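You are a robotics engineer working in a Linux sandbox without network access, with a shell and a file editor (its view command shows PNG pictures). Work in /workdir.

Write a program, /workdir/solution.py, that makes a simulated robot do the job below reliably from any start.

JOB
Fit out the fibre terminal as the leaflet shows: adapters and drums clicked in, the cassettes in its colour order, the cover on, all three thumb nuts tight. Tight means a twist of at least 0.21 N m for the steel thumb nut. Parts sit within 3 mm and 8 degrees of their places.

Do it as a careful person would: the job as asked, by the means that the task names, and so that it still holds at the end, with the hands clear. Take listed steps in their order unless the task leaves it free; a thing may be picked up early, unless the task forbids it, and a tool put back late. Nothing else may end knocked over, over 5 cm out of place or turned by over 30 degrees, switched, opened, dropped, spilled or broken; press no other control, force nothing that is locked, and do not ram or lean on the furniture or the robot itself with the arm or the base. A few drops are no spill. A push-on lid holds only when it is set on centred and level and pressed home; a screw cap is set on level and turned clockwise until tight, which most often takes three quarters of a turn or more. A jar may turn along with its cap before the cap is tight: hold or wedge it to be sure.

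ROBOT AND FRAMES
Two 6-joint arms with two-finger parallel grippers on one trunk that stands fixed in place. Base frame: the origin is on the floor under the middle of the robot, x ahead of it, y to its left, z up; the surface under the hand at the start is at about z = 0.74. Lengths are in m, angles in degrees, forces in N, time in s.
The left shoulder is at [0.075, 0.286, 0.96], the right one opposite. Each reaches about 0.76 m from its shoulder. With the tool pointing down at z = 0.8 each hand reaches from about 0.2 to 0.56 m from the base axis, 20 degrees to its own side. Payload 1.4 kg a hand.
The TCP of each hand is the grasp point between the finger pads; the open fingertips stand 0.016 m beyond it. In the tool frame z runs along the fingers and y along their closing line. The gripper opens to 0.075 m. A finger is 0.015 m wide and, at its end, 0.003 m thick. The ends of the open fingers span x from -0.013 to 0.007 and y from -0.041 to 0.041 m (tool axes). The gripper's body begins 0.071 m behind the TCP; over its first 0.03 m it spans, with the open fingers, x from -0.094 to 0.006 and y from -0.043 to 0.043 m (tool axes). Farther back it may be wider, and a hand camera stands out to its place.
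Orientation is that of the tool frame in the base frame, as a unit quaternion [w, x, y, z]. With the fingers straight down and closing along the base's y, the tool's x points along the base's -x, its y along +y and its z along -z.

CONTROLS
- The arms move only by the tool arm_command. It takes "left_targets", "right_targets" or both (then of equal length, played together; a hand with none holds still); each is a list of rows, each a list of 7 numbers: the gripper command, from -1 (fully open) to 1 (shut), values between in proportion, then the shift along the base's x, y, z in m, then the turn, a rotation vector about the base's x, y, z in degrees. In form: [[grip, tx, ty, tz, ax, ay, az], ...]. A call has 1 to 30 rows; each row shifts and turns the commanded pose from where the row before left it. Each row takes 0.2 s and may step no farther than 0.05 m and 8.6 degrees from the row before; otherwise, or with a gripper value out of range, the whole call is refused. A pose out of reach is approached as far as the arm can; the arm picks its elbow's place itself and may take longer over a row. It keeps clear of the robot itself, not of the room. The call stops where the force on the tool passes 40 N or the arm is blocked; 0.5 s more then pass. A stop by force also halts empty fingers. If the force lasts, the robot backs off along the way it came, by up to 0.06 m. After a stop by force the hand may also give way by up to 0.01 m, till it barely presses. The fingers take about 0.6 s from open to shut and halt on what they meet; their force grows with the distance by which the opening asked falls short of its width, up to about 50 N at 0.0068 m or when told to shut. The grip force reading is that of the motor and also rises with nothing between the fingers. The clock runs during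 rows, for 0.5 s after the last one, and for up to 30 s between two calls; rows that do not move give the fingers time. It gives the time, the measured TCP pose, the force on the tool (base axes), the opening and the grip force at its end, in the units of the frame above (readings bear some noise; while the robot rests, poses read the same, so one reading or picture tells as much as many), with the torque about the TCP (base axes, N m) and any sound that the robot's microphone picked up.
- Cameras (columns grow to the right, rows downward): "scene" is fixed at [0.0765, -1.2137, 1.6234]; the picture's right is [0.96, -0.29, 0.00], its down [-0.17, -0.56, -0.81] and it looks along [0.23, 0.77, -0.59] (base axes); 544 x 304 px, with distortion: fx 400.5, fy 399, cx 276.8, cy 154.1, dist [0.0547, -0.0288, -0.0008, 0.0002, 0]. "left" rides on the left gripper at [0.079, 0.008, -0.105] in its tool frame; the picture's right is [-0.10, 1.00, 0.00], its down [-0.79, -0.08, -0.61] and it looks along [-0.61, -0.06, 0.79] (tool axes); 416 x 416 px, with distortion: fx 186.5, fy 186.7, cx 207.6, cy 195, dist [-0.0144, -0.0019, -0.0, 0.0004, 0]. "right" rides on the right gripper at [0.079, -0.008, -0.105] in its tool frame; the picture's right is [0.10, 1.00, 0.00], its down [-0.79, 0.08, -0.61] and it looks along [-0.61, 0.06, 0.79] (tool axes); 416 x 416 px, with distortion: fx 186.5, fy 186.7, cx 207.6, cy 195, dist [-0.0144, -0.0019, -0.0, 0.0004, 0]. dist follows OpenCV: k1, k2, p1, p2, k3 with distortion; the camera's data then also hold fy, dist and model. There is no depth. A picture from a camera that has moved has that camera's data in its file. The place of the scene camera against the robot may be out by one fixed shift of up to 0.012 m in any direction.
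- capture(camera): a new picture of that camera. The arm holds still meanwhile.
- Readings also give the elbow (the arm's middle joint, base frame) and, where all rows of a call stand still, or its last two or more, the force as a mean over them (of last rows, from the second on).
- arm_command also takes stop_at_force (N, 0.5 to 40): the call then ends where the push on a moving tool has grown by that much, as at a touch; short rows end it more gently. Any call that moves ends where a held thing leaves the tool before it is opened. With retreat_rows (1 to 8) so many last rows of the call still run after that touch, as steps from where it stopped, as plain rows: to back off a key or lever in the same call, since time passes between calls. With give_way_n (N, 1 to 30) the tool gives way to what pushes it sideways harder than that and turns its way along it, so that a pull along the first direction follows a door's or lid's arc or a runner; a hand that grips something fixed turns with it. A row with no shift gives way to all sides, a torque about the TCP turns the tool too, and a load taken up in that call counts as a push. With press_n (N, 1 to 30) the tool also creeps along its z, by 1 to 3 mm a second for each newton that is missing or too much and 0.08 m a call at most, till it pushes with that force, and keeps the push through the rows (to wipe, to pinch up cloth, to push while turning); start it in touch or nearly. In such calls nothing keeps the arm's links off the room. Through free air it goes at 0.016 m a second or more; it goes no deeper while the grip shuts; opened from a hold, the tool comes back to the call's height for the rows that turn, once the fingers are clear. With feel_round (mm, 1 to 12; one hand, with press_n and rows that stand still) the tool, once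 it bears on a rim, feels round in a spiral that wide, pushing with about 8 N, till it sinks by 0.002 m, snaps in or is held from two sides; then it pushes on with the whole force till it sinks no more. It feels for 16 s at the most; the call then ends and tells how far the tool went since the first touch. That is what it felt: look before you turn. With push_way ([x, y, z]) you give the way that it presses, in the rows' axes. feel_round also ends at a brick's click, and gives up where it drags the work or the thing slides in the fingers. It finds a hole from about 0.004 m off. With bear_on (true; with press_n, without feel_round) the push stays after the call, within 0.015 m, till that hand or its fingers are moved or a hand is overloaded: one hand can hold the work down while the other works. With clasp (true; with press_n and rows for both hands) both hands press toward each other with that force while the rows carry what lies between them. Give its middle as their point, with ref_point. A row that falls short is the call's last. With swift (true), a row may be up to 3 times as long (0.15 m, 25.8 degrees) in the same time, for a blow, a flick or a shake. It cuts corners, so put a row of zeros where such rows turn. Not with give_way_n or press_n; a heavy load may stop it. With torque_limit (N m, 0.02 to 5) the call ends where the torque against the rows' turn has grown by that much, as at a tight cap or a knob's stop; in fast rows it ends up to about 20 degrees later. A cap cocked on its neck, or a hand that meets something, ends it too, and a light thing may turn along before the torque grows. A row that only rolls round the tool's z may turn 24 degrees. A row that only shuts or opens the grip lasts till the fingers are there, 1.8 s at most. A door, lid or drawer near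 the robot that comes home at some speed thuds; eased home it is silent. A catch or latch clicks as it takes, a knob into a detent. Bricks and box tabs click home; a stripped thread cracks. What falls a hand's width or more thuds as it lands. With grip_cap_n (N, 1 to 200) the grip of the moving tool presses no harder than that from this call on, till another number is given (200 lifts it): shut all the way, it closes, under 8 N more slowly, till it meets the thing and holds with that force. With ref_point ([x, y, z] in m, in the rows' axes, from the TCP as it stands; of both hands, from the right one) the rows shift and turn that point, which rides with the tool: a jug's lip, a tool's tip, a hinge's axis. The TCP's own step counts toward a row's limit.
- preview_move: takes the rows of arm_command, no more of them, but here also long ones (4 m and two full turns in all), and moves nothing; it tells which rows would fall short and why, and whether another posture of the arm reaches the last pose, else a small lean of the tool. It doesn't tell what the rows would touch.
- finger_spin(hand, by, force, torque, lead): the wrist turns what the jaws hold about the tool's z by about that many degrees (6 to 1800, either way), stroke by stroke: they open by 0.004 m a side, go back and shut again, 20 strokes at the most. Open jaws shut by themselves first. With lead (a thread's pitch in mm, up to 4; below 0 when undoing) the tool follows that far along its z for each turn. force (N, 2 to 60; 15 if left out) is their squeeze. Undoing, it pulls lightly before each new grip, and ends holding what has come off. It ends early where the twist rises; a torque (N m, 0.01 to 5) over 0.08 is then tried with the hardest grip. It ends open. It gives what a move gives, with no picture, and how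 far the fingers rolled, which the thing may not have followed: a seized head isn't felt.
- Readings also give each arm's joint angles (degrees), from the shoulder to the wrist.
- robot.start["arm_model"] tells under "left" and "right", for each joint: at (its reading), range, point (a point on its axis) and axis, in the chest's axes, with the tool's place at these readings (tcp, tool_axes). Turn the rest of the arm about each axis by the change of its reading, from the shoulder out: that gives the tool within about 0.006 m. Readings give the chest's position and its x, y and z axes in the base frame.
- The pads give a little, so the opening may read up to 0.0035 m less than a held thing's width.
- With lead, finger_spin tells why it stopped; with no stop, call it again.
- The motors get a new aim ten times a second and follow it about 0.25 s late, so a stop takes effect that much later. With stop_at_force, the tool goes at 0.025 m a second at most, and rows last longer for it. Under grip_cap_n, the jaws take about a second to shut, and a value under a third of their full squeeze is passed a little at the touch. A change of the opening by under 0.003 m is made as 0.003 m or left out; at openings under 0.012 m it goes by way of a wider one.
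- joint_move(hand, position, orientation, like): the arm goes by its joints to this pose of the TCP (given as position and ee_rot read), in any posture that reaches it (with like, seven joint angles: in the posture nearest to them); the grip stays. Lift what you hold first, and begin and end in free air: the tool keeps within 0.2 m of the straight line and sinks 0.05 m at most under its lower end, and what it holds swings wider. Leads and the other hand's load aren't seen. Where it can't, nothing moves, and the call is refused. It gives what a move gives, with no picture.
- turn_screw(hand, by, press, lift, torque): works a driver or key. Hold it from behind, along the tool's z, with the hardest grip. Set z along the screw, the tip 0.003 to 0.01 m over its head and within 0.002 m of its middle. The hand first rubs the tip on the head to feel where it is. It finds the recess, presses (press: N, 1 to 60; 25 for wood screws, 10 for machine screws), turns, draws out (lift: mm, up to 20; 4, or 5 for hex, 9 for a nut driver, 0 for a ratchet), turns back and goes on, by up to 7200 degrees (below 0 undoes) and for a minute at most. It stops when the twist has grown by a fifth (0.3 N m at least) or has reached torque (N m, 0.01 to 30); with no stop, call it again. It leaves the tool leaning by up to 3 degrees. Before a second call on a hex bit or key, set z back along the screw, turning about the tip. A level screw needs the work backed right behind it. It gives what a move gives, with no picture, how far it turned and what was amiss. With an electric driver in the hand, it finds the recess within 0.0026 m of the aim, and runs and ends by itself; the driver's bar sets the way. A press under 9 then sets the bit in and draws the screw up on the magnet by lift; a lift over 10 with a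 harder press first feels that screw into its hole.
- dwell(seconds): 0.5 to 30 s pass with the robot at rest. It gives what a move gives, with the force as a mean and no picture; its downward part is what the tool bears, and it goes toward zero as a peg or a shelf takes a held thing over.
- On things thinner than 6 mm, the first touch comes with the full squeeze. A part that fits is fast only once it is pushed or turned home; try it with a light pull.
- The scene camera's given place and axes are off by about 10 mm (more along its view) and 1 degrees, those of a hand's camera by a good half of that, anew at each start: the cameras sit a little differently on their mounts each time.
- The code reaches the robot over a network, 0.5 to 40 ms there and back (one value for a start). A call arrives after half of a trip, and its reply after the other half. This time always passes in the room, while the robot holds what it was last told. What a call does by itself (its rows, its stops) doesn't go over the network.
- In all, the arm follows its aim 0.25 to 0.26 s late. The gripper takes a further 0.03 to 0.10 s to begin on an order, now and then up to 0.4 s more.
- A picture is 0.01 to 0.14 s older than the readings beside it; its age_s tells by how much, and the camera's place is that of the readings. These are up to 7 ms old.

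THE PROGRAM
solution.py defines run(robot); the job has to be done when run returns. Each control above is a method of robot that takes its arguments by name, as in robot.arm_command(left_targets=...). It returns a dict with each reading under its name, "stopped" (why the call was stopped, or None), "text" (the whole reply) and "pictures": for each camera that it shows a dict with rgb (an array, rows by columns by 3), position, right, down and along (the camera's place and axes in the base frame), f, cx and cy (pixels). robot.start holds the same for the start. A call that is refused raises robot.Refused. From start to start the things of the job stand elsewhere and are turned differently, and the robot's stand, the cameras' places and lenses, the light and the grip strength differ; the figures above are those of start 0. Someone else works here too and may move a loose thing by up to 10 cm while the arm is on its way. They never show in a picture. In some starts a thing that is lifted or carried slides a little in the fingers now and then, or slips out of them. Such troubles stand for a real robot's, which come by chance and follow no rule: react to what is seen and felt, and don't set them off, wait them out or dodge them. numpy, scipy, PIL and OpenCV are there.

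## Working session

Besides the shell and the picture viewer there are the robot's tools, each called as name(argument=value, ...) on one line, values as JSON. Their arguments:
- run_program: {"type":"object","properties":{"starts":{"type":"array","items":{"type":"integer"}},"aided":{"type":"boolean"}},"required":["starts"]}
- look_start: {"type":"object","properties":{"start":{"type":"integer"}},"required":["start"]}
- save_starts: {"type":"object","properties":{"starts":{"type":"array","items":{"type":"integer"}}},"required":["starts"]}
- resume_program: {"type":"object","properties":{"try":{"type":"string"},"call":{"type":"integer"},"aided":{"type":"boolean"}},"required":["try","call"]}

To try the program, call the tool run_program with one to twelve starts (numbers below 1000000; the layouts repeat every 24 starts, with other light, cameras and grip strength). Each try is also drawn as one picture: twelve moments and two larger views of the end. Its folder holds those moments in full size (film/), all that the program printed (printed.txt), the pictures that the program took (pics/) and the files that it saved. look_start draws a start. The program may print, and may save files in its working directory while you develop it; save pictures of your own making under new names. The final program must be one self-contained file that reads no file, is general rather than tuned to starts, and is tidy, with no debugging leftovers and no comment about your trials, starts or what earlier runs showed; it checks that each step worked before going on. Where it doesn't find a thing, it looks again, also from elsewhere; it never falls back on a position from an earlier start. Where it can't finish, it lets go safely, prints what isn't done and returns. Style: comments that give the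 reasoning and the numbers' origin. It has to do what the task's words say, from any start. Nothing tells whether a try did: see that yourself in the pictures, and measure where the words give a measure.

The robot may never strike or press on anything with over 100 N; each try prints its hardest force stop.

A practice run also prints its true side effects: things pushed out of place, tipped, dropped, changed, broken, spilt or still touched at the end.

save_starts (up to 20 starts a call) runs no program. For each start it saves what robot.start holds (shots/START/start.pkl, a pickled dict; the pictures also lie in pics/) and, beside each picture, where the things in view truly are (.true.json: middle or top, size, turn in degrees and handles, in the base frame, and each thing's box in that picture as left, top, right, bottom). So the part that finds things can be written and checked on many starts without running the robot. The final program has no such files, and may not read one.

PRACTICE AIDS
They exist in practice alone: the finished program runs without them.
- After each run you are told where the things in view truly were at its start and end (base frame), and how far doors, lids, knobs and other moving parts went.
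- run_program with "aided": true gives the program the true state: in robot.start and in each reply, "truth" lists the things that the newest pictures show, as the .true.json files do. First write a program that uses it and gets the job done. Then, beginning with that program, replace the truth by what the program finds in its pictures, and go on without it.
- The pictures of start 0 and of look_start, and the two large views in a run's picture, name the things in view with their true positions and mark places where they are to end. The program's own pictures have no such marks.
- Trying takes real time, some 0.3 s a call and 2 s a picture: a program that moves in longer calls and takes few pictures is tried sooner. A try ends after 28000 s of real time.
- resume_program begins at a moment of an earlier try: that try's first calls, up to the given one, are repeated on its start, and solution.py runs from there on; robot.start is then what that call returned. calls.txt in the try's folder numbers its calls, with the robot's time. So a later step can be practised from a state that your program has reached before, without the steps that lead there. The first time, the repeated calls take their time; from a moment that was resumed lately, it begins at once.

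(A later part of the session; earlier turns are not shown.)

```bash
cd /workdir; sed -n 1,330p src/g_hands.py
```

```text
# ---------------------------------------------------------------- handling

Grip = namedtuple("Grip", "cost arm hold heading blockers")
GAPE, RELEASE = 14, 9  # how much wider than a part the jaws open to take it, and to leave it
# The jaws fix a part but for a slide between the pads and a pitch about their closing line.
# Spreads in level axes at the pads: for fitting a picture, and of what is likely to be the case.
BETWEEN_PADS = np.array([8, 0.4, 8, 0.5 * DEG, 15 * DEG, 1 * DEG])
AS_TAKEN = np.array([3, 0.5, 1.5, 0.3 * DEG, 1.2 * DEG, 0.5 * DEG])
AS_BEFORE = np.array([0.3, 0.2, 0.5, 0.2 * DEG, 1 * DEG, 0.2 * DEG])
SLID = np.array([5, 0.5, 6, 0.3 * DEG, 12 * DEG, 0.5 * DEG])
SEATED = np.array([0.4, 0.4, 5, 2 * DEG, 2 * DEG, 1 * DEG])
TIGHT = 0.38  # N m: the 0.21 asked for, and a margin for the joints' friction
ASIDES = (0, 0, 1.5, -1.5, 3, -3)  # of one landing after another
OVER_POSTS = 86  # a part's underside at this height clears all of the open housing


def tool_for(grip, pose):
    return pose @ flat(0, 0, grip.heading) @ grip.hold.pose


def tip_height(tool):
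    return apply(tool, FINGERTIPS)[..., 2].min(-1)


class Handling(Bench):
    """The motions: take, put down, fit, press, screw, rake and slide."""

    def __init__(self, robot):
        super().__init__(robot)
        self.lost = None  # the part that has just gone missing
        self.housing_in_doubt = False
        self.taken_from = None  # where the part in hand lay
        self.engaged = None  # the seat that it has touched

    # ---- seeing what is at hand

    def refind(self, shot, thing, reach, least=SURE):
        """Take a loose part's pose from this picture. One that is not there is forgotten."""
        if thing.fallen:
            pose, sureness = self.sight_fallen(shot, thing, reach)
        else:
            pose, sureness = self.sight(shot, thing.kind, thing.pose, reach, self.screens(thing))
        DEV('refind', thing.kind.name, DEV.six(step_to(thing.pose, pose)), sureness)  #dbg
        agrees = thing.proven and sureness > 0.42 and apart(pose, thing.pose) < 10
        if sureness < least and not agrees:
            self.disbelieve(thing, "is not where it was")
        thing.pose = pose if sureness > SURE or agrees else thing.pose

    def disbelieve(self, thing, why, tumbled=False):
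        self.mirages += [thing] * thing.kind.small
        self.lose(thing, why, tumbled)

    def lose_sight(self, thing, tumbled=False):
        self.forget(thing)
        self.lost = thing
        if thing.kind.small and (tumbled or thing.fallen):
            self.tumbled.add(thing.kind)

    def lose(self, thing, why, tumbled=False):
        self.lose_sight(thing, tumbled)
        raise Trouble(f"the {thing.kind.name} {why}")

    def refind_neighbours(self, shot, thing):
        """Places from different pictures disagree by up to 15 mm, too much for the fingers' room."""
        for other in self.loose + [self.strip]:
            if other is not thing and not other.fallen and other.gap(thing.kind, thing.pose[None])[0] < 45:
                pose, sureness = self.sight(shot, other.kind, other.pose, 14, self.screens(other))
                if sureness > SURE and apart(pose, thing.pose) > 15:
                    other.pose = pose
        if self.housing.gap(thing.kind, thing.pose[None])[0] < 45:
            pose = self.sight_housing(shot, 15)
            self.set_housing(self.housing.pose if pose is None else levelled(pose))
        if thing.kind is NUT and not thing.fallen and STRIP.beyond(self.strip.pose, thing.pose[:3, 3]) < 3:
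            self.disbelieve(thing, "is only a screw of the strip")

    def check_grip(self, arm, shot):
        """Measure the held part, which may have slid in the fingers or out of them.
        False if the picture should show it and does not."""
        if arm.opening < arm.hold.width - 7:
            self.dropped(arm)
        kind, fresh = arm.thing.kind, arm.seen is None
        core = apply(arm.load, kind.corners / 2 + kind.height / 4 * UP)
        if arm.thing.fallen or (not fresh and shot.shows(core, self.screens()).sum() < 0.7 * shot.shows(core).sum()):
            return True
        pads = frame([0, 0, 8], pointing(0, arm.hold.tilt * DEG).T)
        part = inverse(pads) @ (arm.grip if fresh else arm.seen)
        spread = [step_to(part, nudged(np.eye(4), step) @ part) for step in np.diag(BETWEEN_PADS)]

        def search(xs, zs, pitches):
            x, z, pitch = mesh(xs, zs, np.multiply(pitches, DEG))
            poses = shot.tool @ pads @ frame(np.c_[x, 0 * x, z], rot(1, pitch)) @ part
            pose, share = shot.search(kind.shape, poses, spread, tries=2)
            change = step_to(np.eye(4), inverse(shot.tool @ pads) @ pose @ inverse(part))
            return share - 0.006 * np.linalg.norm(change[:3]) - 0.002 * abs(change[4]) / DEG, change, pose

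        near = search(span(4, 0.7) if fresh else [0], [0], [0])
        far = search(span(12, 1), span(10, 2), span(6, 1.5) if kind is COVER else span(24, 4))
        merit, change, pose = far if far[0] > near[0] + 0.05 else near
        DEV.fit(shot, kind.name, pose, merit, 'grip')  #dbg
        if merit > 0.35:
            sight = (inverse(pads) @ arm.mount)[:3, 3]
            if fresh:  # a part that looks smaller than it is seems too far off, and all seem 0.8 mm too high
                change[:3] += sight * kind.shrink / kind.radius + [0, 0, 0.8]
            step = self.believed(change, kind, sight, AS_TAKEN if fresh else AS_BEFORE)
            DEV('grip', kind.name, arm.opening, DEV.six(change), near[0], far[0], '=>', DEV.six(step))  #dbg
            move = nudged(pads, step) @ inverse(pads)
            arm.grip, arm.seen = move @ arm.grip, inverse(shot.tool) @ pose if fresh else move @ arm.seen
        else:  #dbg
            DEV('grip unseen', kind.name, arm.opening, near[0], far[0])  #dbg
        arm.thing.pose = arm.load
        return merit > 0.35

    @staticmethod
    def believed(change, kind, sight, usual):
        """The likeliest true step behind one that a picture shows: a usual one or, once in twenty, a slide.

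        A picture places a part to 0.5 mm across the line of sight; its distance and tilt
        it judges by the outline, and so the worse the smaller the part is.
        """
        noise = np.diag(np.repeat([0.5, 45 * DEG / kind.radius], 3) ** 2)
        noise[:3, :3] += np.outer(sight, sight) / (sight @ sight) * (0.5 + 15 / kind.radius) ** 2
        options = []
        for spread, odds in ((usual, 1), (SLID, 0.05)):
            total = noise + np.diag(spread ** 2)
            pull = np.linalg.solve(total, change)
            options.append((change @ pull + np.linalg.slogdet(total)[1] - 2 * np.log(odds), spread ** 2 * pull))
        return min(options, key=lambda option: option[0])[1]

    def dropped(self, arm):
        thing = arm.thing
        thing.pose, arm.thing, arm.weight = arm.load, None, 0.0
        self.lose(thing, "has left the fingers", tumbled=True)

    def check_housing(self, shot, reach, others=()):
        """Take the housing's pose as this arm sees it, so that the arm's own errors drop out."""
        pose = self.sight_housing(shot, reach, others)
        if pose is None:
            self.housing_in_doubt = True
            raise Trouble("the housing is not where it was")
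        self.set_housing(pose)

    def observe(self, arm, reach):
        """Measure the held part and the housing in one picture."""
        shot = self.look(arm)
        if not self.check_grip(arm, shot):
            raise Trouble(f"the {arm.thing.kind.name} does not sit well in the fingers")
        self.check_housing(shot, reach, [(arm.thing.kind.shape, arm.load)])
        DEV.truly(self, arm)  #dbg

    # ---- taking and putting down

    def take(self, thing, grip):
        arm, hold, kind = grip.arm, grip.hold, thing.kind
        opening = min(hold.width + GAPE, WIDEST)
        near = kind.height - hold.tip + 5
        self.travel(arm, raised(tool_for(grip, thing.pose), near + 40), opening)
        for reach in (24, 6):
            shot, before = self.look(arm), thing.pose
            self.refind(shot, thing, reach)
            if reach > 6:
                self.refind_neighbours(shot, thing)
            elif hold.tilt > 35:  # in so flat a view, 2 mm of height look like 10 of distance
                thing.pose = before
            # A round part, or one turned by half a turn, may come back with another heading.
            grip = grip._replace(heading=grip.heading + self.same_heading(kind, before, thing.pose))
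            tool = tool_for(grip, thing.pose)
            if arm.leeway(tool) < -4 or self.clearance(arm, tool[None], opening, self.obstacles(), thing)[0] < -2:
                raise Trouble(f"the {kind.name} cannot be taken as planned")
            arm.settle(raised(tool, near), (1.5, 1.5, 2.5), 3)
        # The fingertips feel for the table, or the cover's top, which pictures place less well.
        ground = thing.pose[2, 3] + LID if kind is COVER else thing.ground
        gap, error = tip_height(tool) - ground, 0
        sunk = raised(tool, -gap)
        if gap < 3 or (gap < 25 and self.clearance(arm, sunk[None], opening, self.obstacles(thing))[0] > -1):
            arm.touch(raised(sunk, -1))
            error = np.clip(tip_height(arm.tool) - ground + 0.5, -7, 7)
        if gap > 0.6:
            arm.settle(raised(tool, error), (2, 2, 1), 3)
        part = raised(thing.pose @ flat(0, 0, grip.heading), error)
        self.grasp(arm, thing, hold, part)
        DEV('took', kind.name, 'error', error, arm.opening, DEV.six(step_to(inverse(hold.pose), arm.grip)))  #dbg
        self.lift(arm)
        if not self.check_grip(arm, self.look(arm)):
            raise Trouble(f"the {kind.name} does not sit well in the fingers")

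    def lift(self, arm):
        """Raise a part by 35 mm. The soft arm trails by up to 10, at full stretch by 20;
        with the housing in tow by 25, and by more on something fixed."""
        start = arm.goal
        with contextlib.suppress(Stopped):
            arm.line(raised(start, 35))
        DEV('lifted', arm.thing.kind.name, arm.tool[2, 3] - start[2, 3])  #dbg
        near = self.housing.gap(arm.thing.kind, self.taken_from[None])[0] < 12
        if arm.tool[2, 3] - start[2, 3] < (17 if near else 8):
            thing, self.housing_in_doubt = arm.thing, True
            arm.touch(start, 0)
            self.let_go(arm)
            self.disbelieve(thing, "does not come free")

    @staticmethod
    def same_heading(kind, before, after):
        turn = yaw_of(before) - yaw_of(after)
        return turn if kind.round else np.pi * np.round(turn / np.pi)

    def grasp(self, arm, thing, hold, part):
        """Shut the jaws on a part at this pose. They centre it and turn it square to them."""
        arm.jaws(SHUT, grip_cap_n=200)
        if abs(arm.opening - hold.width + 1) > hold.slack:
            arm.jaws(hold.width + GAPE)
            arm.line(raised(arm.goal, 40))
            self.disbelieve(thing, "was not gripped properly", tumbled=True)
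        ideal = inverse(hold.pose)
        free = [0, 1, 1, 1, 0, 0] if hold.turn else [1, 0, 1, 0, 1, 0]
        arm.grip = nudged(ideal, step_to(ideal, inverse(arm.tool) @ part) * free)
        if thing.fallen:
            hold.release.width, arm.grip = arm.opening + 1, inverse(hold.release.pose)
        arm.thing, arm.hold, arm.seen, thing.held, thing.base = thing, hold.release, None, True, None
        arm.weight = 3.0 * (thing.kind is COVER)  # the other parts weigh next to nothing
        self.taken_from, self.engaged = levelled(part), None

    def let_go(self, arm, seat=None):
        """Open, on the table or on a seat, and rise clear of the part."""
        thing, arm.weight = arm.thing, 0.0
        thing.pose, thing.held, arm.thing = levelled(arm.load), False, None
        if seat:
            self.assign(seat, thing)
        arm.jaws(arm.hold.width + (RELEASE if seat else GAPE))
        arm.line(raised(arm.goal, max(thing.kind.height - arm.hold.tip, 0) + 35))

    def put(self, arm, pose):
        """Stand the held part on the table."""
        thing = arm.thing
        self.travel(arm, raised(pose @ inverse(arm.grip), 45))
        self.check_grip(arm, self.look(arm))
        tool = pose @ inverse(arm.grip)
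        arm.settle(raised(tool, 12), (3, 3, 3), 2)
        arm.touch(raised(tool, -2), 2)
        self.let_go(arm)
        if thing.fallen:
            return self.lose_sight(thing)
        self.refind(self.look(arm), thing, 12)

    # ---- fitting

    def place_of(self, seat, heading):
        return self.housing.pose @ seat.pose @ flat(0, 0, heading)

    def over(self, seat, grip, height=0.0):
        """The tool pose that has the held part so high over its seat."""
        return raised(self.place_of(seat, grip.heading) @ inverse(grip.arm.grip), height)

    def offset(self, seat, grip):
        return step_to(self.place_of(seat, grip.heading), grip.arm.load)

    def bring(self, seat, grip):
        """Carry the held part to above the housing, and check that it can go down from there."""
        arm, high = grip.arm, max(OVER_POSTS - seat.pose[2, 3], seat.depth + 22)
        self.travel(arm, self.over(seat, grip, high))
        self.observe(arm, 15)
        tool = self.over(seat, grip)
        room = self.clearance(arm, tool[None], arm.hold.width + RELEASE, self.obstacles(), lean=0.02)[0]
        if arm.leeway(tool) < 0 or room < -2.5:
            DEV('cannot', arm.leeway(tool), room)  #dbg
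            raise Trouble(f"the {seat.name} cannot be fitted as it is held")
        arm.settle(self.over(seat, grip, high - 8), (2, 2, 3), 2)

    def land(self, seat, grip, aside=0.0):
        """Measure again from just above the guides, and set the part on them, so far aside
        along the tool's x, which pictures judge least well."""
        def tool(height):
            return self.over(seat, grip, seat.depth + height) @ frame([aside, 0, 0])

        grip.arm.settle(tool(6), tries=2)
        self.observe(grip.arm, 5)
        grip.arm.settle(tool(5), tries=2)
        self.engaged = seat
        grip.arm.touch(tool(-3), 2 if seat.kind is NUT else 3)
        DEV('landed', DEV.six(self.offset(seat, grip)), 'depth', seat.depth)  #dbg

    def fit(self, seat, grip):
        """Bring the held part to its seat, ease it into the guides, and press it home."""
        arm = grip.arm

        def height():
            return self.offset(seat, grip)[2]

        self.bring(seat, grip)
        for i, aside in enumerate(ASIDES):
            # Pictures misjudge heights by up to 3 mm, so a part that stays a little high is given credit.
            entered = max(seat.depth - 5.5, 2.5) + 0.7 * min(i, 2)
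            self.land(seat, grip, aside)
            for force, sense in ((1.5, 1), (2.2, -1), (2.9, 1)):
                if height() > entered:
                    tool = self.over(seat, grip, min(height(), seat.depth) - 3) @ frame([aside, 0, 0])
                    self.wiggle(arm, tool, force, sense)
                    DEV('wiggled', DEV.six(self.offset(seat, grip)))  #dbg
            if height() <= entered:
                # So far down, a part is either in its guides or 9 mm or more beside them.
                self.observe(arm, 2.5)
                DEV('inside', DEV.six(self.offset(seat, grip)))  #dbg
                if height() <= entered + 1.5 and np.hypot(*self.offset(seat, grip)[:2]) < 6.5:
                    break
        else:
            raise Trouble(f"the {seat.name} does not enter its guides")
        # The guides now tell the part's place better than any picture.
        middle = apply(self.place_of(seat, grip.heading), height() * UP)
        arm.grip = inverse(arm.tool) @ frame(middle, arm.load[:3, :3])
        arm.touch(self.over(seat, grip))
        if height() > 3.5 and seat.push:
            self.wiggle(arm, self.over(seat, grip, -4), 2.5, 1)
        clicked = self.press(arm, self.over(seat, grip), seat.push)
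        self.let_go(arm, seat)
        self.inspect(arm, seat)
        seat.fast = seat.fast and clicked

    def wiggle(self, arm, tool, force, sense):
        """Push down with 3 N while a sideways force goes round twice and the part turns a
        little to and fro. This overcomes friction, and the guides' bevels do the rest."""
        centre = frame((tool @ arm.grip)[:3, 3])
        aims = []
        for i, way in enumerate(np.tile(circle(6)[::sense], (2, 1))):
            turn = 0 if arm.thing.kind.round else np.sin(i * np.pi / 2) * min(1.5 * DEG, 1.5 / arm.thing.kind.radius)
            aims.append(arm.aim_for(centre @ flat(0, 0, turn) @ inverse(centre) @ tool, force * way - 3 * UP))
        arm.goal = tool
        arm.play(aims + [arm.aim_for(tool, -3 * UP)])

    def press(self, arm, tool, push):
        """Press with the given force or, without one, harder and harder till it clicks."""
```

```bash
cd /workdir; sed -n 330,610p src/g_hands.py
```

```text
        """Press with the given force or, without one, harder and harder till it clicks."""
        arm.heard, arm.goal = "", tool
        try:
            for force in [push] if push else (15, 21, 26, 30, 34, 37):
                arm.line(tool, force, stride=12)
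                DEV('push', force, (arm.tool - tool)[:3, 3], arm.force, arm.heard)  #dbg
                if "snap" in arm.heard:
                    break
            arm.line(tool, 1.5, stride=25)
        except Trouble as trouble:
            DEV('press stopped', trouble, arm.heard)  #dbg
            if arm.thing and arm.opening < arm.hold.width - 7:
                self.dropped(arm)
        return bool(push) or "snap" in arm.heard

    def on_seat(self, shot, seat):
        """How far off its seat a picture shows a part, and the share of its edges that agree."""
        thing = seat.thing
        others = self.screens(thing) + [(HOUSING.shape, self.housing.pose)]
        heights = np.arange(-1, seat.depth + 2)[:, None]
        pose, share = shot.search(seat.kind.shape, raised(thing.pose, heights), SEATED, others)
        DEV.fit(shot, seat.kind.name, pose, share, 'seated')  #dbg
        return step_to(thing.pose, pose), share

    def seen_seated(self, shot, seat, reach):
        """The share of a seated part's edges that a picture shows, and its height; None if the housing does not show."""
        pose = self.sight_housing(shot, reach)
        if pose is not None:
            self.set_housing(pose)
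            miss, share = self.on_seat(shot, seat)
            DEV('INSPECT', seat.name, DEV.six(miss), share)  #dbg
            self.set_housing(levelled(pose))
            return share, miss[2]

    def inspect(self, arm, seat):
        """Check that a part sits on its seat, if need be from two more sides; it is fast if it is also right down.

        Seated parts show over 0.6 of their edges, tipped ones under 0.45.
        """
        seat.fast, seen = False, None
        for turn in (None, 50, -50):
            shot = self.look(arm) if turn is None else self.look_at(arm, seat.thing.pose[:3, 3], 190, turn)
            seen = self.seen_seated(shot, seat, 7.5 if turn is None else 15) or seen
            if seen and seen[0] > 0.53:
                seat.fast = seen[1] < 2.5
                return
        if seen is None:
            self.housing_in_doubt = True
            raise Trouble("the housing is not where it was")
        self.lose(seat.thing, "is not on its seat", tumbled=True)

    def poke(self, seat, arm, tool):
        """Press a part home with the shut fingertips; tool is in the axes of the housing."""
        self.travel(arm, raised(self.housing.pose @ tool, OVER_POSTS - tip_height(tool)), 30)
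        self.check_housing(self.look(arm), 15)
        arm.settle(raised(self.housing.pose @ tool, 25), (2, 2, 3), 2)
        self.check_housing(self.look(arm), 5)
        arm.settle(raised(self.housing.pose @ tool, 10), opening=SHUT)
        arm.touch(self.housing.pose @ tool)
        clicked = self.press(arm, self.housing.pose @ tool, seat.push)
        arm.line(raised(arm.goal, 40), opening=60)
        self.inspect(arm, seat)
        return clicked

    # ---- thumb nuts

    def stroke(self, seat, grip):
        """The headings about the grip's own that are in reach and clear, in clockwise order."""
        headings = grip.heading - span(105, 7.5) * DEG
        tools = self.place_of(seat, headings) @ grip.hold.pose
        room = self.clearance(grip.arm, tools, grip.hold.width + GAPE, self.obstacles(seat.thing))
        bad = (grip.arm.access(tools) < 6) | (room < -0.5)
        middle = len(headings) // 2
        bad[middle - 3:middle + 4] = False
        runs = np.cumsum(bad)
        DEV('stroke', headings[(runs == runs[middle]) & ~bad][[0, -1]] / DEG, grip.heading / DEG, grip.hold.tilt)  #dbg
        return headings[(runs == runs[middle]) & ~bad]

    def twirl(self, seat, arm, headings, pose, down=0.0, **options):
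        """Turn the whole hand about the stud; pose is the tool's on the seat, at heading zero."""
        tools = self.place_of(seat, headings) @ pose
        arm.goal = tools[-1]
        arm.play([arm.aim_for(tool, -down * UP) for tool in tools], **options)

    def start_thread(self, seat, grip):
        """Set the held nut on its stud and turn it till a light pull no longer lifts it off.

        A miss tends to cock the nut in the fingers, so after three it is better taken anew.
        """
        arm, headings = grip.arm, self.stroke(seat, grip)
        headings = headings[np.sort(np.argsort(abs(headings - grip.heading))[:16])]
        first, last = grip._replace(heading=headings[0]), grip._replace(heading=headings[-1])
        self.bring(seat, first)
        for aside in ASIDES[1:4]:
            self.land(seat, first, aside)
            pose = frame([0, 0, seat.depth - 3]) @ inverse(arm.grip) @ frame([aside, 0, 0])
            for force, sense in ((1.2, 1), (2.2, -1), (3, 1)):
                self.wiggle(arm, self.place_of(seat, headings[0]) @ pose, force, sense)
                DEV('wiggled', DEV.six(self.offset(seat, first)))  #dbg
                if self.offset(seat, first)[2] < seat.depth - 1.5:  # the stud's tip goes 2 mm into the hole
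                    break
            if self.offset(seat, first)[2] < 1.5:  # it has slid off the stud
                arm.line(raised(arm.goal, 12))
                continue
            self.twirl(seat, arm, headings, pose, 3)
            DEV('turned', DEV.six(self.offset(seat, last)))  #dbg
            if self.threaded(seat, last):
                break
            self.twirl(seat, arm, headings[::-1], raised(pose, 17))
        else:
            raise Trouble(f"the {seat.name} does not take its thread")
        arm.touch(self.over(seat, last, seat.depth - 2), 0)
        self.let_go(arm, seat)
        seat.turns = THREAD

    def threaded(self, seat, grip):
        """Whether the held nut stays down under a pull.

        Asking for 14 mm more pulls with 3 to 7 N, which the housing's weight withstands. At full
        stretch, friction alone may keep the hand down, so more is asked for till the force shows.
        """
        for more in (14, 20, 26):
            grip.arm.line(self.over(seat, grip, seat.depth + more))
            self.observe(grip.arm, 5)
            DEV('pulled', DEV.six(self.offset(seat, grip)), grip.arm.force, grip.arm.wrench[:3])  #dbg
            x, y, z = self.offset(seat, grip)[:3]
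            if z > seat.depth + 4 or np.hypot(x, y) > 5:
                return False
            if grip.arm.force[2] < -2.5:
                break
        return True

    def screw(self, seat, grip):
        """Run a nut down, and tighten it.

        On the way down the jaws squeeze so lightly that they slip when the nut arrives.
        """
        arm, hold = grip.arm, grip.hold
        headings, pose, wide = self.stroke(seat, grip), raised(hold.pose, 2), hold.width + 12

        def surround(heading):
            self.travel(arm, raised(self.place_of(seat, heading) @ pose, 40), wide)
            self.follow_nut(self.look(arm), seat, 15)
            arm.settle(self.place_of(seat, heading) @ pose, (1.5, 1.5, 2), 3)

        def turn(headings, squeeze, torque, down=0.0):
            """Whether the twist grew by so much (N m) on the way."""
            arm.jaws(SHUT, grip_cap_n=squeeze)
            if abs(arm.opening - hold.width + 1) > 5:
                arm.jaws(wide)
                self.lose(seat.thing, "is not between the jaws", tumbled=True)
            try:
                if down:
                    arm.line(arm.goal, down, stride=12)
                self.twirl(seat, arm, headings, pose, down, torque_limit=torque)
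                if down:
                    arm.line(arm.goal, stride=12)
            except Stopped as stop:
                DEV('turn stopped', stop, yaw_of(inverse(self.place_of(seat, headings[0]) @ pose) @ arm.tool) / DEG)  #dbg
                return "torque" in str(stop)
            finally:
                DEV('turn', squeeze, arm.opening, arm.moment[2], arm.wrench[[0, 1, 2, 5]])  #dbg
                arm.jaws(wide)
            return False

        surround(headings[0])
        for _ in range(int(seat.turns * 2 * np.pi / np.ptp(headings)) + 1):
            turn(headings, 8, 0.15)
            seat.turns = max(seat.turns - np.ptp(headings) / (2 * np.pi), 0.5)
            if not arm.in_step:
                break
            self.twirl(seat, arm, headings[::-1], pose)
            self.follow_nut(self.look(arm), seat, 5)
            if apart(arm.tool, self.place_of(seat, headings[0]) @ pose) > 3.5:
                arm.settle(self.place_of(seat, headings[0]) @ pose, (1.5, 1.5, 2), 3)
        # One degree a row, or the late stop would add much to the twist. The push keeps
        # the housing from turning along.
        start = grip.heading + 15 * DEG
        surround(start)
        tight = turn(start - np.arange(30) * 1.0 * DEG, 200, TIGHT, 14)
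        DEV.nut(self, seat, grip, surround, turn, start, tight)  #dbg
        arm.line(raised(arm.goal, 35))
        self.inspect(arm, seat)
        # Pictures judge a nut's height to 3 mm only, so one that has twice been tight is taken to be down.
        seat.tries += tight
        seat.fast = tight and (seat.fast or seat.tries > 1)

    def follow_nut(self, shot, seat, reach):
        """The housing may creep under the strokes. Where too little of it shows, it
        will do that the nut is still seen on its place."""
        pose = self.sight_housing(shot, reach)
        if pose is not None:
            self.set_housing(pose)
            DEV('height', DEV.six(self.on_seat(shot, seat)[0])[2])  #dbg
        elif self.on_seat(shot, seat)[1] < 0.5:
            self.housing_in_doubt = True
            raise Trouble("the housing is not where it was")

    # ---- sliding things on the table

    def rake(self, thing, arm, tool, shift):
        """Press the shut fingertips on a part, and draw it along by so much."""
        self.travel(arm, raised(tool, 45), 50)
        point = apply(inverse(thing.pose), apply(tool, TIP[:3, 3]))
        shot, before = self.look(arm), thing.pose
        self.refind(shot, thing, 24, 0.35 if thing.kind is COVER else SURE)  # from aside it hardly shows
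        self.refind_neighbours(shot, thing)
        after = thing.pose @ flat(0, 0, self.same_heading(thing.kind, before, thing.pose))
        tool = moved(tool, apply(after, point) - apply(before, point))
        if self.clearance(arm, raised(tool, 4)[None], SHUT, self.obstacles(thing))[0] < -2:
            raise Trouble(f"the {thing.kind.name} cannot be drawn as planned")
        arm.settle(raised(tool, 14), (2, 2, 3), 3, opening=SHUT)
        down = 7 if thing.kind is COVER else 3
        arm.touch(raised(tool, -1), down)
        length = np.linalg.norm(shift)
        tools = [moved(tool, shift * share - UP) for share in np.linspace(0, 1, int(length / 8) + 2)]
        with contextlib.suppress(Stopped):  # part of the way is a gain too
            # The table rubs with about half the load.
            arm.play([arm.aim_for(pose, down * (0.5 * shift / length - UP)) for pose in tools])
        DEV('raked', thing.kind.name, shift, DEV.six(step_to(tools[-1], arm.tool)))  #dbg
        thing.pose, arm.goal = moved(thing.pose, (arm.tool - tool)[:3, 3] * [1, 1, 0]), arm.tool
        self.lose_sight(thing, tumbled=thing.kind.tall)
        arm.line(raised(arm.goal, 45))

    def slide(self, grip, path):
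        """Take the housing by a wall and slide it through these poses."""
        arm = grip.arm
        self.travel(arm, raised(tool_for(grip, self.housing.pose), OVER_POSTS - 16), grip.hold.width + 20)
        for reach, height in ((15, 26), (5, 0)):
            self.check_housing(self.look(arm), reach)
            if apart(self.housing.pose, path[0]) > 20:
                raise Trouble("the housing has moved")
            arm.settle(raised(tool_for(grip, self.housing.pose), height), (2, 2, 2), 3)
        held, height = inverse(self.housing.pose) @ arm.tool, arm.tool[2, 3]
        try:
            arm.jaws(SHUT, grip_cap_n=200)
            held = inverse(self.housing.pose) @ arm.tool
            if arm.opening < grip.hold.width + 4:
                self.tow(arm, held, path)
        finally:  # however that ended, the pull is eased off and the jaws open before the hand rises
            self.set_housing(levelled(arm.tool @ inverse(held)))
            arm.goal, self.housing_in_doubt = arm.tool, True
            arm.line(raised(arm.goal, min(height - arm.goal[2, 3], 0)))
            arm.jaws(grip.hold.width + 20)
            arm.line(raised(arm.goal, OVER_POSTS - 16))
        self.check_housing(self.look(arm), 25)
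        self.set_housing(levelled(self.housing.pose))
        self.housing_in_doubt = False

    def tow(self, arm, held, path):
        """The housing trails the soft arm by up to 25 mm, and by more only if it has caught.
        At the end, the aim is set beyond by what is still missing."""
        for stage in (path[i:i + 4] for i in range(0, len(path) - 1, 3)):
            now = self.drag(arm, held, stage)
            DEV('towed', misplaced(now, stage[-1]))  #dbg
            if misplaced(now, stage[-1]) > 38:
                raise Trouble("the housing has caught on something")
        goal = path[-1]
        for _ in range(2):
            DEV('slid', DEV.xyw(path[0]), DEV.xyw(path[-1]), DEV.xyw(now), arm.opening, arm.wrench)  #dbg
            further = goal @ inverse(now) @ path[-1]
            if 6 < misplaced(now, path[-1]) < 30 and arm.leeway(further @ held) > -5:
                now, goal = self.drag(arm, held, [goal, further]), further

    def drag(self, arm, held, path):
        """Go through these poses of the housing, and tell where it has got to.
        Friction at its four corners, 4.5 N in all, is in part made up for in advance."""
        feet, aims = HOUSING.corners[::2], []
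        for a, b in zip(path, path[1:]):
            ways = apply(b, feet) - apply(a, feet)
            forces = 2.5 / 4 * ways / (np.linalg.norm(ways, axis=1, keepdims=True) + 1)
            for pose in (between(a, b, share) for share in (1 / 3, 2 / 3, 1)):
                tool = raised(pose, self.housing.pose[2, 3]) @ held
                twist = np.cross(apply(pose, feet) - tool[:3, 3], forces)[:, 2].sum()
                aims.append(arm.aim_for(tool, forces.sum(0), twist))
        arm.play(aims)
        return levelled(arm.tool @ inverse(held))
```

```bash
cd /workdir; cat src/e_arm.py
```

```text
# -------------------------------------------------------------------- arms

STIFFNESS = np.array([80, 80, 80, 10, 10, 10]) * 1e3  # N mm a radian, from pressing on the table
LEAST_BEND = 24 * DEG  # with a straighter elbow the arm follows its rows late and badly
MOST_BEND = 143 * DEG  # beyond it the wrist meets the arm's own base
WIDEST = 75.0
SHUT = 0.0
# The robot stops short of its own beam, a box with this far corner. Spheres (x, y, z in
# tool axes, radius) give the poses that preview_move refuses for that, to within 10 mm.
BEAM = np.array([145, 412, 103])
SPHERES = np.array([(91, 0, -121, 33), (-45, 0, -150, 68), (-11, 25, -31, 57), (-11, -25, -31, 57),
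                    (-79, 50, -53, 34), (-79, -50, -53, 34)])


class Arm:
    """One arm. Its true joint angles are the readings plus offsets that calibration finds."""

    def __init__(self, robot, name):
        self.robot, self.name, self.shoulder = robot, name, SHOULDERS[name]
        self.side = np.sign(self.shoulder[1])
        self.offsets = np.zeros(6)
        self.read(robot.start)
        picture = robot.start["pictures"][name]
        axes = Rotation.from_matrix(np.transpose([picture[k] for k in ("right", "down", "along")]))
        self.lean = np.zeros(3)
        self.bracket = inverse(self.tool) @ frame(np.multiply(picture["position"], 1e3) - TABLE, axes.as_matrix())
        self.eye = self.bracket[:3, 3]  # where the robot takes the camera to be
        self.aim, self.goal, self.asked = self.q, self.tool, WIDEST
        self.trim = np.zeros(3)  # shift of the aim that makes up for friction and sag
        self.weight = 0.0  # of what is held, in N
        self.thing = self.hold = self.grip = None  # what is held, how, and its pose in the tool's axes
        self.seen = None  # that pose as pictures show it, with their errors
        self.heard = ""
        self.balance = np.ones(3)  # gains of the camera's colours
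        self.table_colour = np.log(TABLE_COLOUR)  # as this camera last saw it
        self.in_step = True  # whether the robot's commanded pose is known to be self.aim

    def read(self, reply):
        """Take in the readings. The position has the finest steps, so it is trusted most."""
        w, x, y, z = reply[self.name + "_ee_rot"]
        angles = np.delete(reply[self.name + "_joint angles"], 2) - [0, 0, 0, 0, 90, 0]
        angles = angles * DEG * [-self.side, 1, 1, 1, -self.side, -self.side]
        position = np.multiply(reply[self.name + "_position"], 1e3) - TABLE
        pose, J = forward(self.shoulder, angles)
        turn = rot_vector(Rotation.from_quat([x, y, z, w]).as_matrix() @ pose[:3, :3].T)
        scale = np.r_[[1 / 0.1] * 3, [1 / 0.0006] * 3]  # rounding of the readings: mm, radians
        A, b = J * scale[:, None], np.r_[position - pose[:3, 3], turn] * scale
        self.q = angles + np.linalg.solve(A.T @ A + np.eye(6) / 0.0006 ** 2, A.T @ b)
        self.opening, self.time = reply[self.name + "_grip_width"] * 1e3, reply["time"]
        self.force = np.array(reply[self.name + "_contact_force"], float)
        self.moment = np.array(reply[self.name + "_moment"], float)  #dbg

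    def true_pose(self, q):
        return forward(self.shoulder, q + self.offsets)[0]

    @property
    def mount(self):
        """The camera's pose in the tool's axes; a lean about the fingertips keeps them where they are seen."""
        return nudged(TIP, np.r_[0, 0, 0, self.lean]) @ inverse(TIP) @ self.bracket

    @property
    def tool(self):
        return self.true_pose(self.q)

    @property
    def load(self):
        """The pose of what is held."""
        return self.tool @ self.grip

    @property  #dbg
    def wrench(self):  #dbg
        J = forward(self.shoulder, self.q + self.offsets)[1]  #dbg
        return np.linalg.solve(J.T, STIFFNESS * (self.aim - self.q))  #dbg
    def leeway(self, poses):
        """How far (mm) these poses lie inside the arm's working range.

        The range ends where the elbow is nearly straight or sharply bent, at the beam, in
        front of the other arm, and 3 degrees before each stop; there a degree counts as 3 mm.
        """
        q, short = backward(self.shoulder, poses)
        read = q - self.offsets
        stops = np.minimum(read - RANGES[:, 0], RANGES[:, 1] - read).min(-1)
        # The wrist's offset brings its stop nearer, the more so the straighter the elbow is.
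        early = (self.offsets[3] + 0.5 * DEG) * 85 * DEG / np.maximum(read[..., 2], 30 * DEG)
        stops = np.minimum(stops, np.pi / 2 - early - read[..., 3]) - 3 * DEG
        stops = np.minimum(stops, MOST_BEND - read[..., 2])
        slack = (UPPER_ARM + FOREARM) * (1 - np.cos((LEAST_BEND + self.offsets[2]) / 2))
        centres = apply(poses, SPHERES[:, :3])
        centres[..., 1] = abs(centres[..., 1])
        beam = (np.linalg.norm(np.maximum(centres - BEAM, 0), axis=-1) - SPHERES[:, 3]).min(-1) - 10
        return np.min([3 * stops / DEG, -short - slack, beam, poses[..., 1, 3] * self.side + 240], 0)

    def access(self, poses):
        """The leeway for coming down to these poses from above, where the arm may fall a little short."""
        return np.minimum(self.leeway(poses), self.leeway(raised(poses, 45)) + 12)

    def aim_for(self, pose, push=(0, 0, 0), twist=0.0):
        """The reading to ask for so that the tool comes to the pose and pushes with
        that force and that twist (N mm) about the vertical."""
        q = backward(self.shoulder, moved(pose, self.trim), LEAST_BEND + self.offsets[2] - 2 * DEG)[0]
        wrench = np.r_[np.add(push, self.weight * UP), 0, 0, twist]
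        aim = q - self.offsets + forward(self.shoulder, q)[1].T @ wrench / STIFFNESS
        return np.clip(aim, RANGES[:, 0] + DEG, RANGES[:, 1] - DEG)

    def take_in(self, reply):
        self.read(reply)
        self.heard += " ".join(line for line in reply["text"].splitlines() if line.startswith("heard"))
        if reply["stopped"]:
            self.fall_out(reply["stopped"])

    def fall_out(self, why):
        self.aim, self.goal, self.trim, self.in_step = self.q, self.tool, np.zeros(3), False
        raise Stopped(f"the {self.name} arm: {why}")

    def check_arrival(self, within):
        """Rows that the robot cuts short are not reported, so the pose is checked."""
        if np.linalg.norm((self.goal - self.tool)[:3, 3]) > within:
            self.fall_out("it did not get to its place")

    def play(self, aims, opening=None, stride=45, **options):
        """Go through the aims by the joints, in rows of at most stride mm, 8 degrees, and 11 at a joint."""
        self.asked = self.asked if opening is None else min(opening, WIDEST)
        rows, last = [], forward(self.shoulder, self.aim)[0]
        for aim in aims:
            for count in itertools.count(int(abs(aim - self.aim).max() / (11 * DEG)) + 1):
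                poses = [last] + [forward(self.shoulder, q)[0] for q in np.linspace(self.aim, aim, count + 1)[1:]]
                steps = np.array([np.r_[b[:3, 3] - a[:3, 3], rot_vector(b[:3, :3] @ a[:3, :3].T) / DEG]
                                  for a, b in zip(poses, poses[1:])])
                if (np.linalg.norm(steps.reshape(-1, 2, 3), axis=2) <= [stride, 8.2]).all():
                    break
            rows += [[1 - 2 * self.asked / WIDEST, *(s[:3] / 1e3), *s[3:]] for s in steps]
            self.aim, last = aim, poses[-1]
        for i in range(0, len(rows), 30):
            targets = {self.name + "_targets": np.array(rows[i:i + 30]).tolist()}
            self.take_in(self.robot.arm_command(**targets, **options))

    def line(self, goal, down=0.0, **options):
        """Move in a straight line, ending with a downward push of so many N."""
        step = step_to(self.goal, goal)
        count = int(max(np.linalg.norm(step[:3]) / 25, np.linalg.norm(step[3:]) / (7 * DEG))) + 1
        shares = np.arange(1, count + 1) / count
        aims = [self.aim_for(between(self.goal, goal, s), -down * UP * (s == 1)) for s in shares]
        self.goal = goal
        self.play(aims, **options)

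    def touch(self, goal, down=3.0):
        """Come down onto something at 25 mm a second; four times that may strike with 40 N.

        The push is added only then, as in free air it would bend the wrist aside.
        """
        self.line(goal, stride=5)
        if down:
            self.line(goal, down, stride=5)

    def cross(self, goal, height, fence, opening=None):
        """Go straight up, across by the joints, and straight down to the goal. On the way
        across, the hand and its load stay above the height and short of x = fence."""
        bulk = hand_points(WIDEST, self.mount)
        if self.thing:
            bulk = np.vstack([bulk, apply(self.grip, self.thing.kind.corners)])

        def column(pose):
            rise = max(height - apply(pose, bulk)[:, 2].min(), 0)
            return [raised(pose, z) for z in np.linspace(0, rise, int(np.ceil(rise / 35)) + 1)]

        up, down = column(self.goal), column(goal)[::-1]
        if not self.in_step:
            self.play([self.aim_for(pose) for pose in up])
            self.fall_in()
            up = up[-1:]
        a, b = (backward(self.shoulder, pose, LEAST_BEND)[0] for pose in (up[-1], down[0]))
        count = int(max(apart(up[-1], down[0]) / 80, abs(b - a).max() / (25 * DEG))) + 1
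        across = [column(forward(self.shoulder, q)[0])[-1] for q in np.linspace(a, b, count + 1)[1:-1]]
        across = [moved(pose, [min(fence - apply(pose, bulk)[:, 0].max(), 0), 0, 0]) for pose in across]
        self.goal, self.trim = goal, np.zeros(3)
        self.play([self.aim_for(pose) for pose in up[1:] + across + down + [goal]], opening)
        self.check_arrival(30)

    def fall_in(self):
        """A stop leaves the commanded pose unknown; a joint move to the present aim sets it anew."""
        pose = forward(self.shoulder, self.aim)[0]
        x, y, z, w = Rotation.from_matrix(pose[:3, :3]).as_quat()
        position = ((pose[:3, 3] + TABLE) / 1e3).tolist()
        with contextlib.suppress(self.robot.Refused):  # then it is tried again on the next way
            self.take_in(self.robot.joint_move(hand=self.name, position=position, orientation=[w, x, y, z]))
            self.in_step = True

    def settle(self, goal, within=(1.0, 1.0, 2.0), tries=4, **options):
        """Move to a pose in free air and correct the aim till the readings agree with it."""
        for _ in range(tries):
            self.line(goal, **options)
            self.catch_up()
            miss = goal[:3, 3] - self.tool[:3, 3]
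            if (abs(miss) < within).all():
                break
            self.trim = self.trim + 0.7 * np.clip(miss, -8, 8)
        self.check_arrival(14)

    def catch_up(self):
        """Friction holds the elbow back by a degree. From nearly straight, it lags for seconds by much more."""
        for _ in range(4):
            if abs(self.aim - self.q)[2] > 3 * DEG:
                self.play([self.aim] * 3)

    def jaws(self, opening, **options):
        self.play([self.aim], opening, **options)

    def look(self, clutter):
        """A picture may be 0.14 s older than the readings, so it is only taken with the arm at rest."""
        for _ in range(6):
            before = self.tool
            self.read(self.robot.dwell(seconds=0.5))
            if np.linalg.norm((self.tool - before)[:3, 3]) < 1:
                break
            DEV('still moving', (self.tool - before)[:3, 3])  #dbg
        shot = Shot(self.robot.capture(camera=self.name)["pictures"][self.name], self, clutter)
        DEV.shot(shot)  #dbg
        return shot

    def find_fingers(self, shots):
        """Set the camera's place on its mount by the outlines of the open fingers.

        It may be 20 mm off, mostly along the view. The fingers are darker than
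        nearly anything behind them, so only clear edges count.
        """
        def outline(opening):
            corners = [(FINGER_OUTLINE + [0, opening / 2, 0]) * [1, side, 1] for side in (-1, 1)]
            return Shape(lines=[pair for c in corners for pair in zip(c, c[1:])], spacing=1)

        views = [(shot, outline(shot.opening)) for shot in shots]
        shifts = np.transpose(mesh(span(9, 1), span(9, 1), span(22, 2))) @ self.mount[:3, :3].T
        scores = 0
        for shot, shape in views[:4]:
            shot.refresh()
            shot.fingers[:] = False
            scores = scores + shot.scan(shape, shot.tool @ frame(shifts), most=60)
        shift = shifts[scores.argmax()]
        for radius in (3, 2, 1.5, 1.5):
            found = []
            for shot, shape in views:
                off, weight, J = shot.measure(shot.tool @ frame(shift), *shape.edges(self.mount[:3, 3]), radius)
                found.append(np.c_[J[:, :3], off, weight ** 2 / (1 + (off / (0.3 * radius)) ** 2)])
            J, off, weight = np.split(np.vstack(found), [3, 4], axis=1)
            shift = shift + np.linalg.solve(J.T @ (J * weight) + 0.01 * np.eye(3), J.T @ (weight * off)).ravel()
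        self.bracket = moved(self.bracket, -shift)
        for shot in shots:
            shot.refresh()
```

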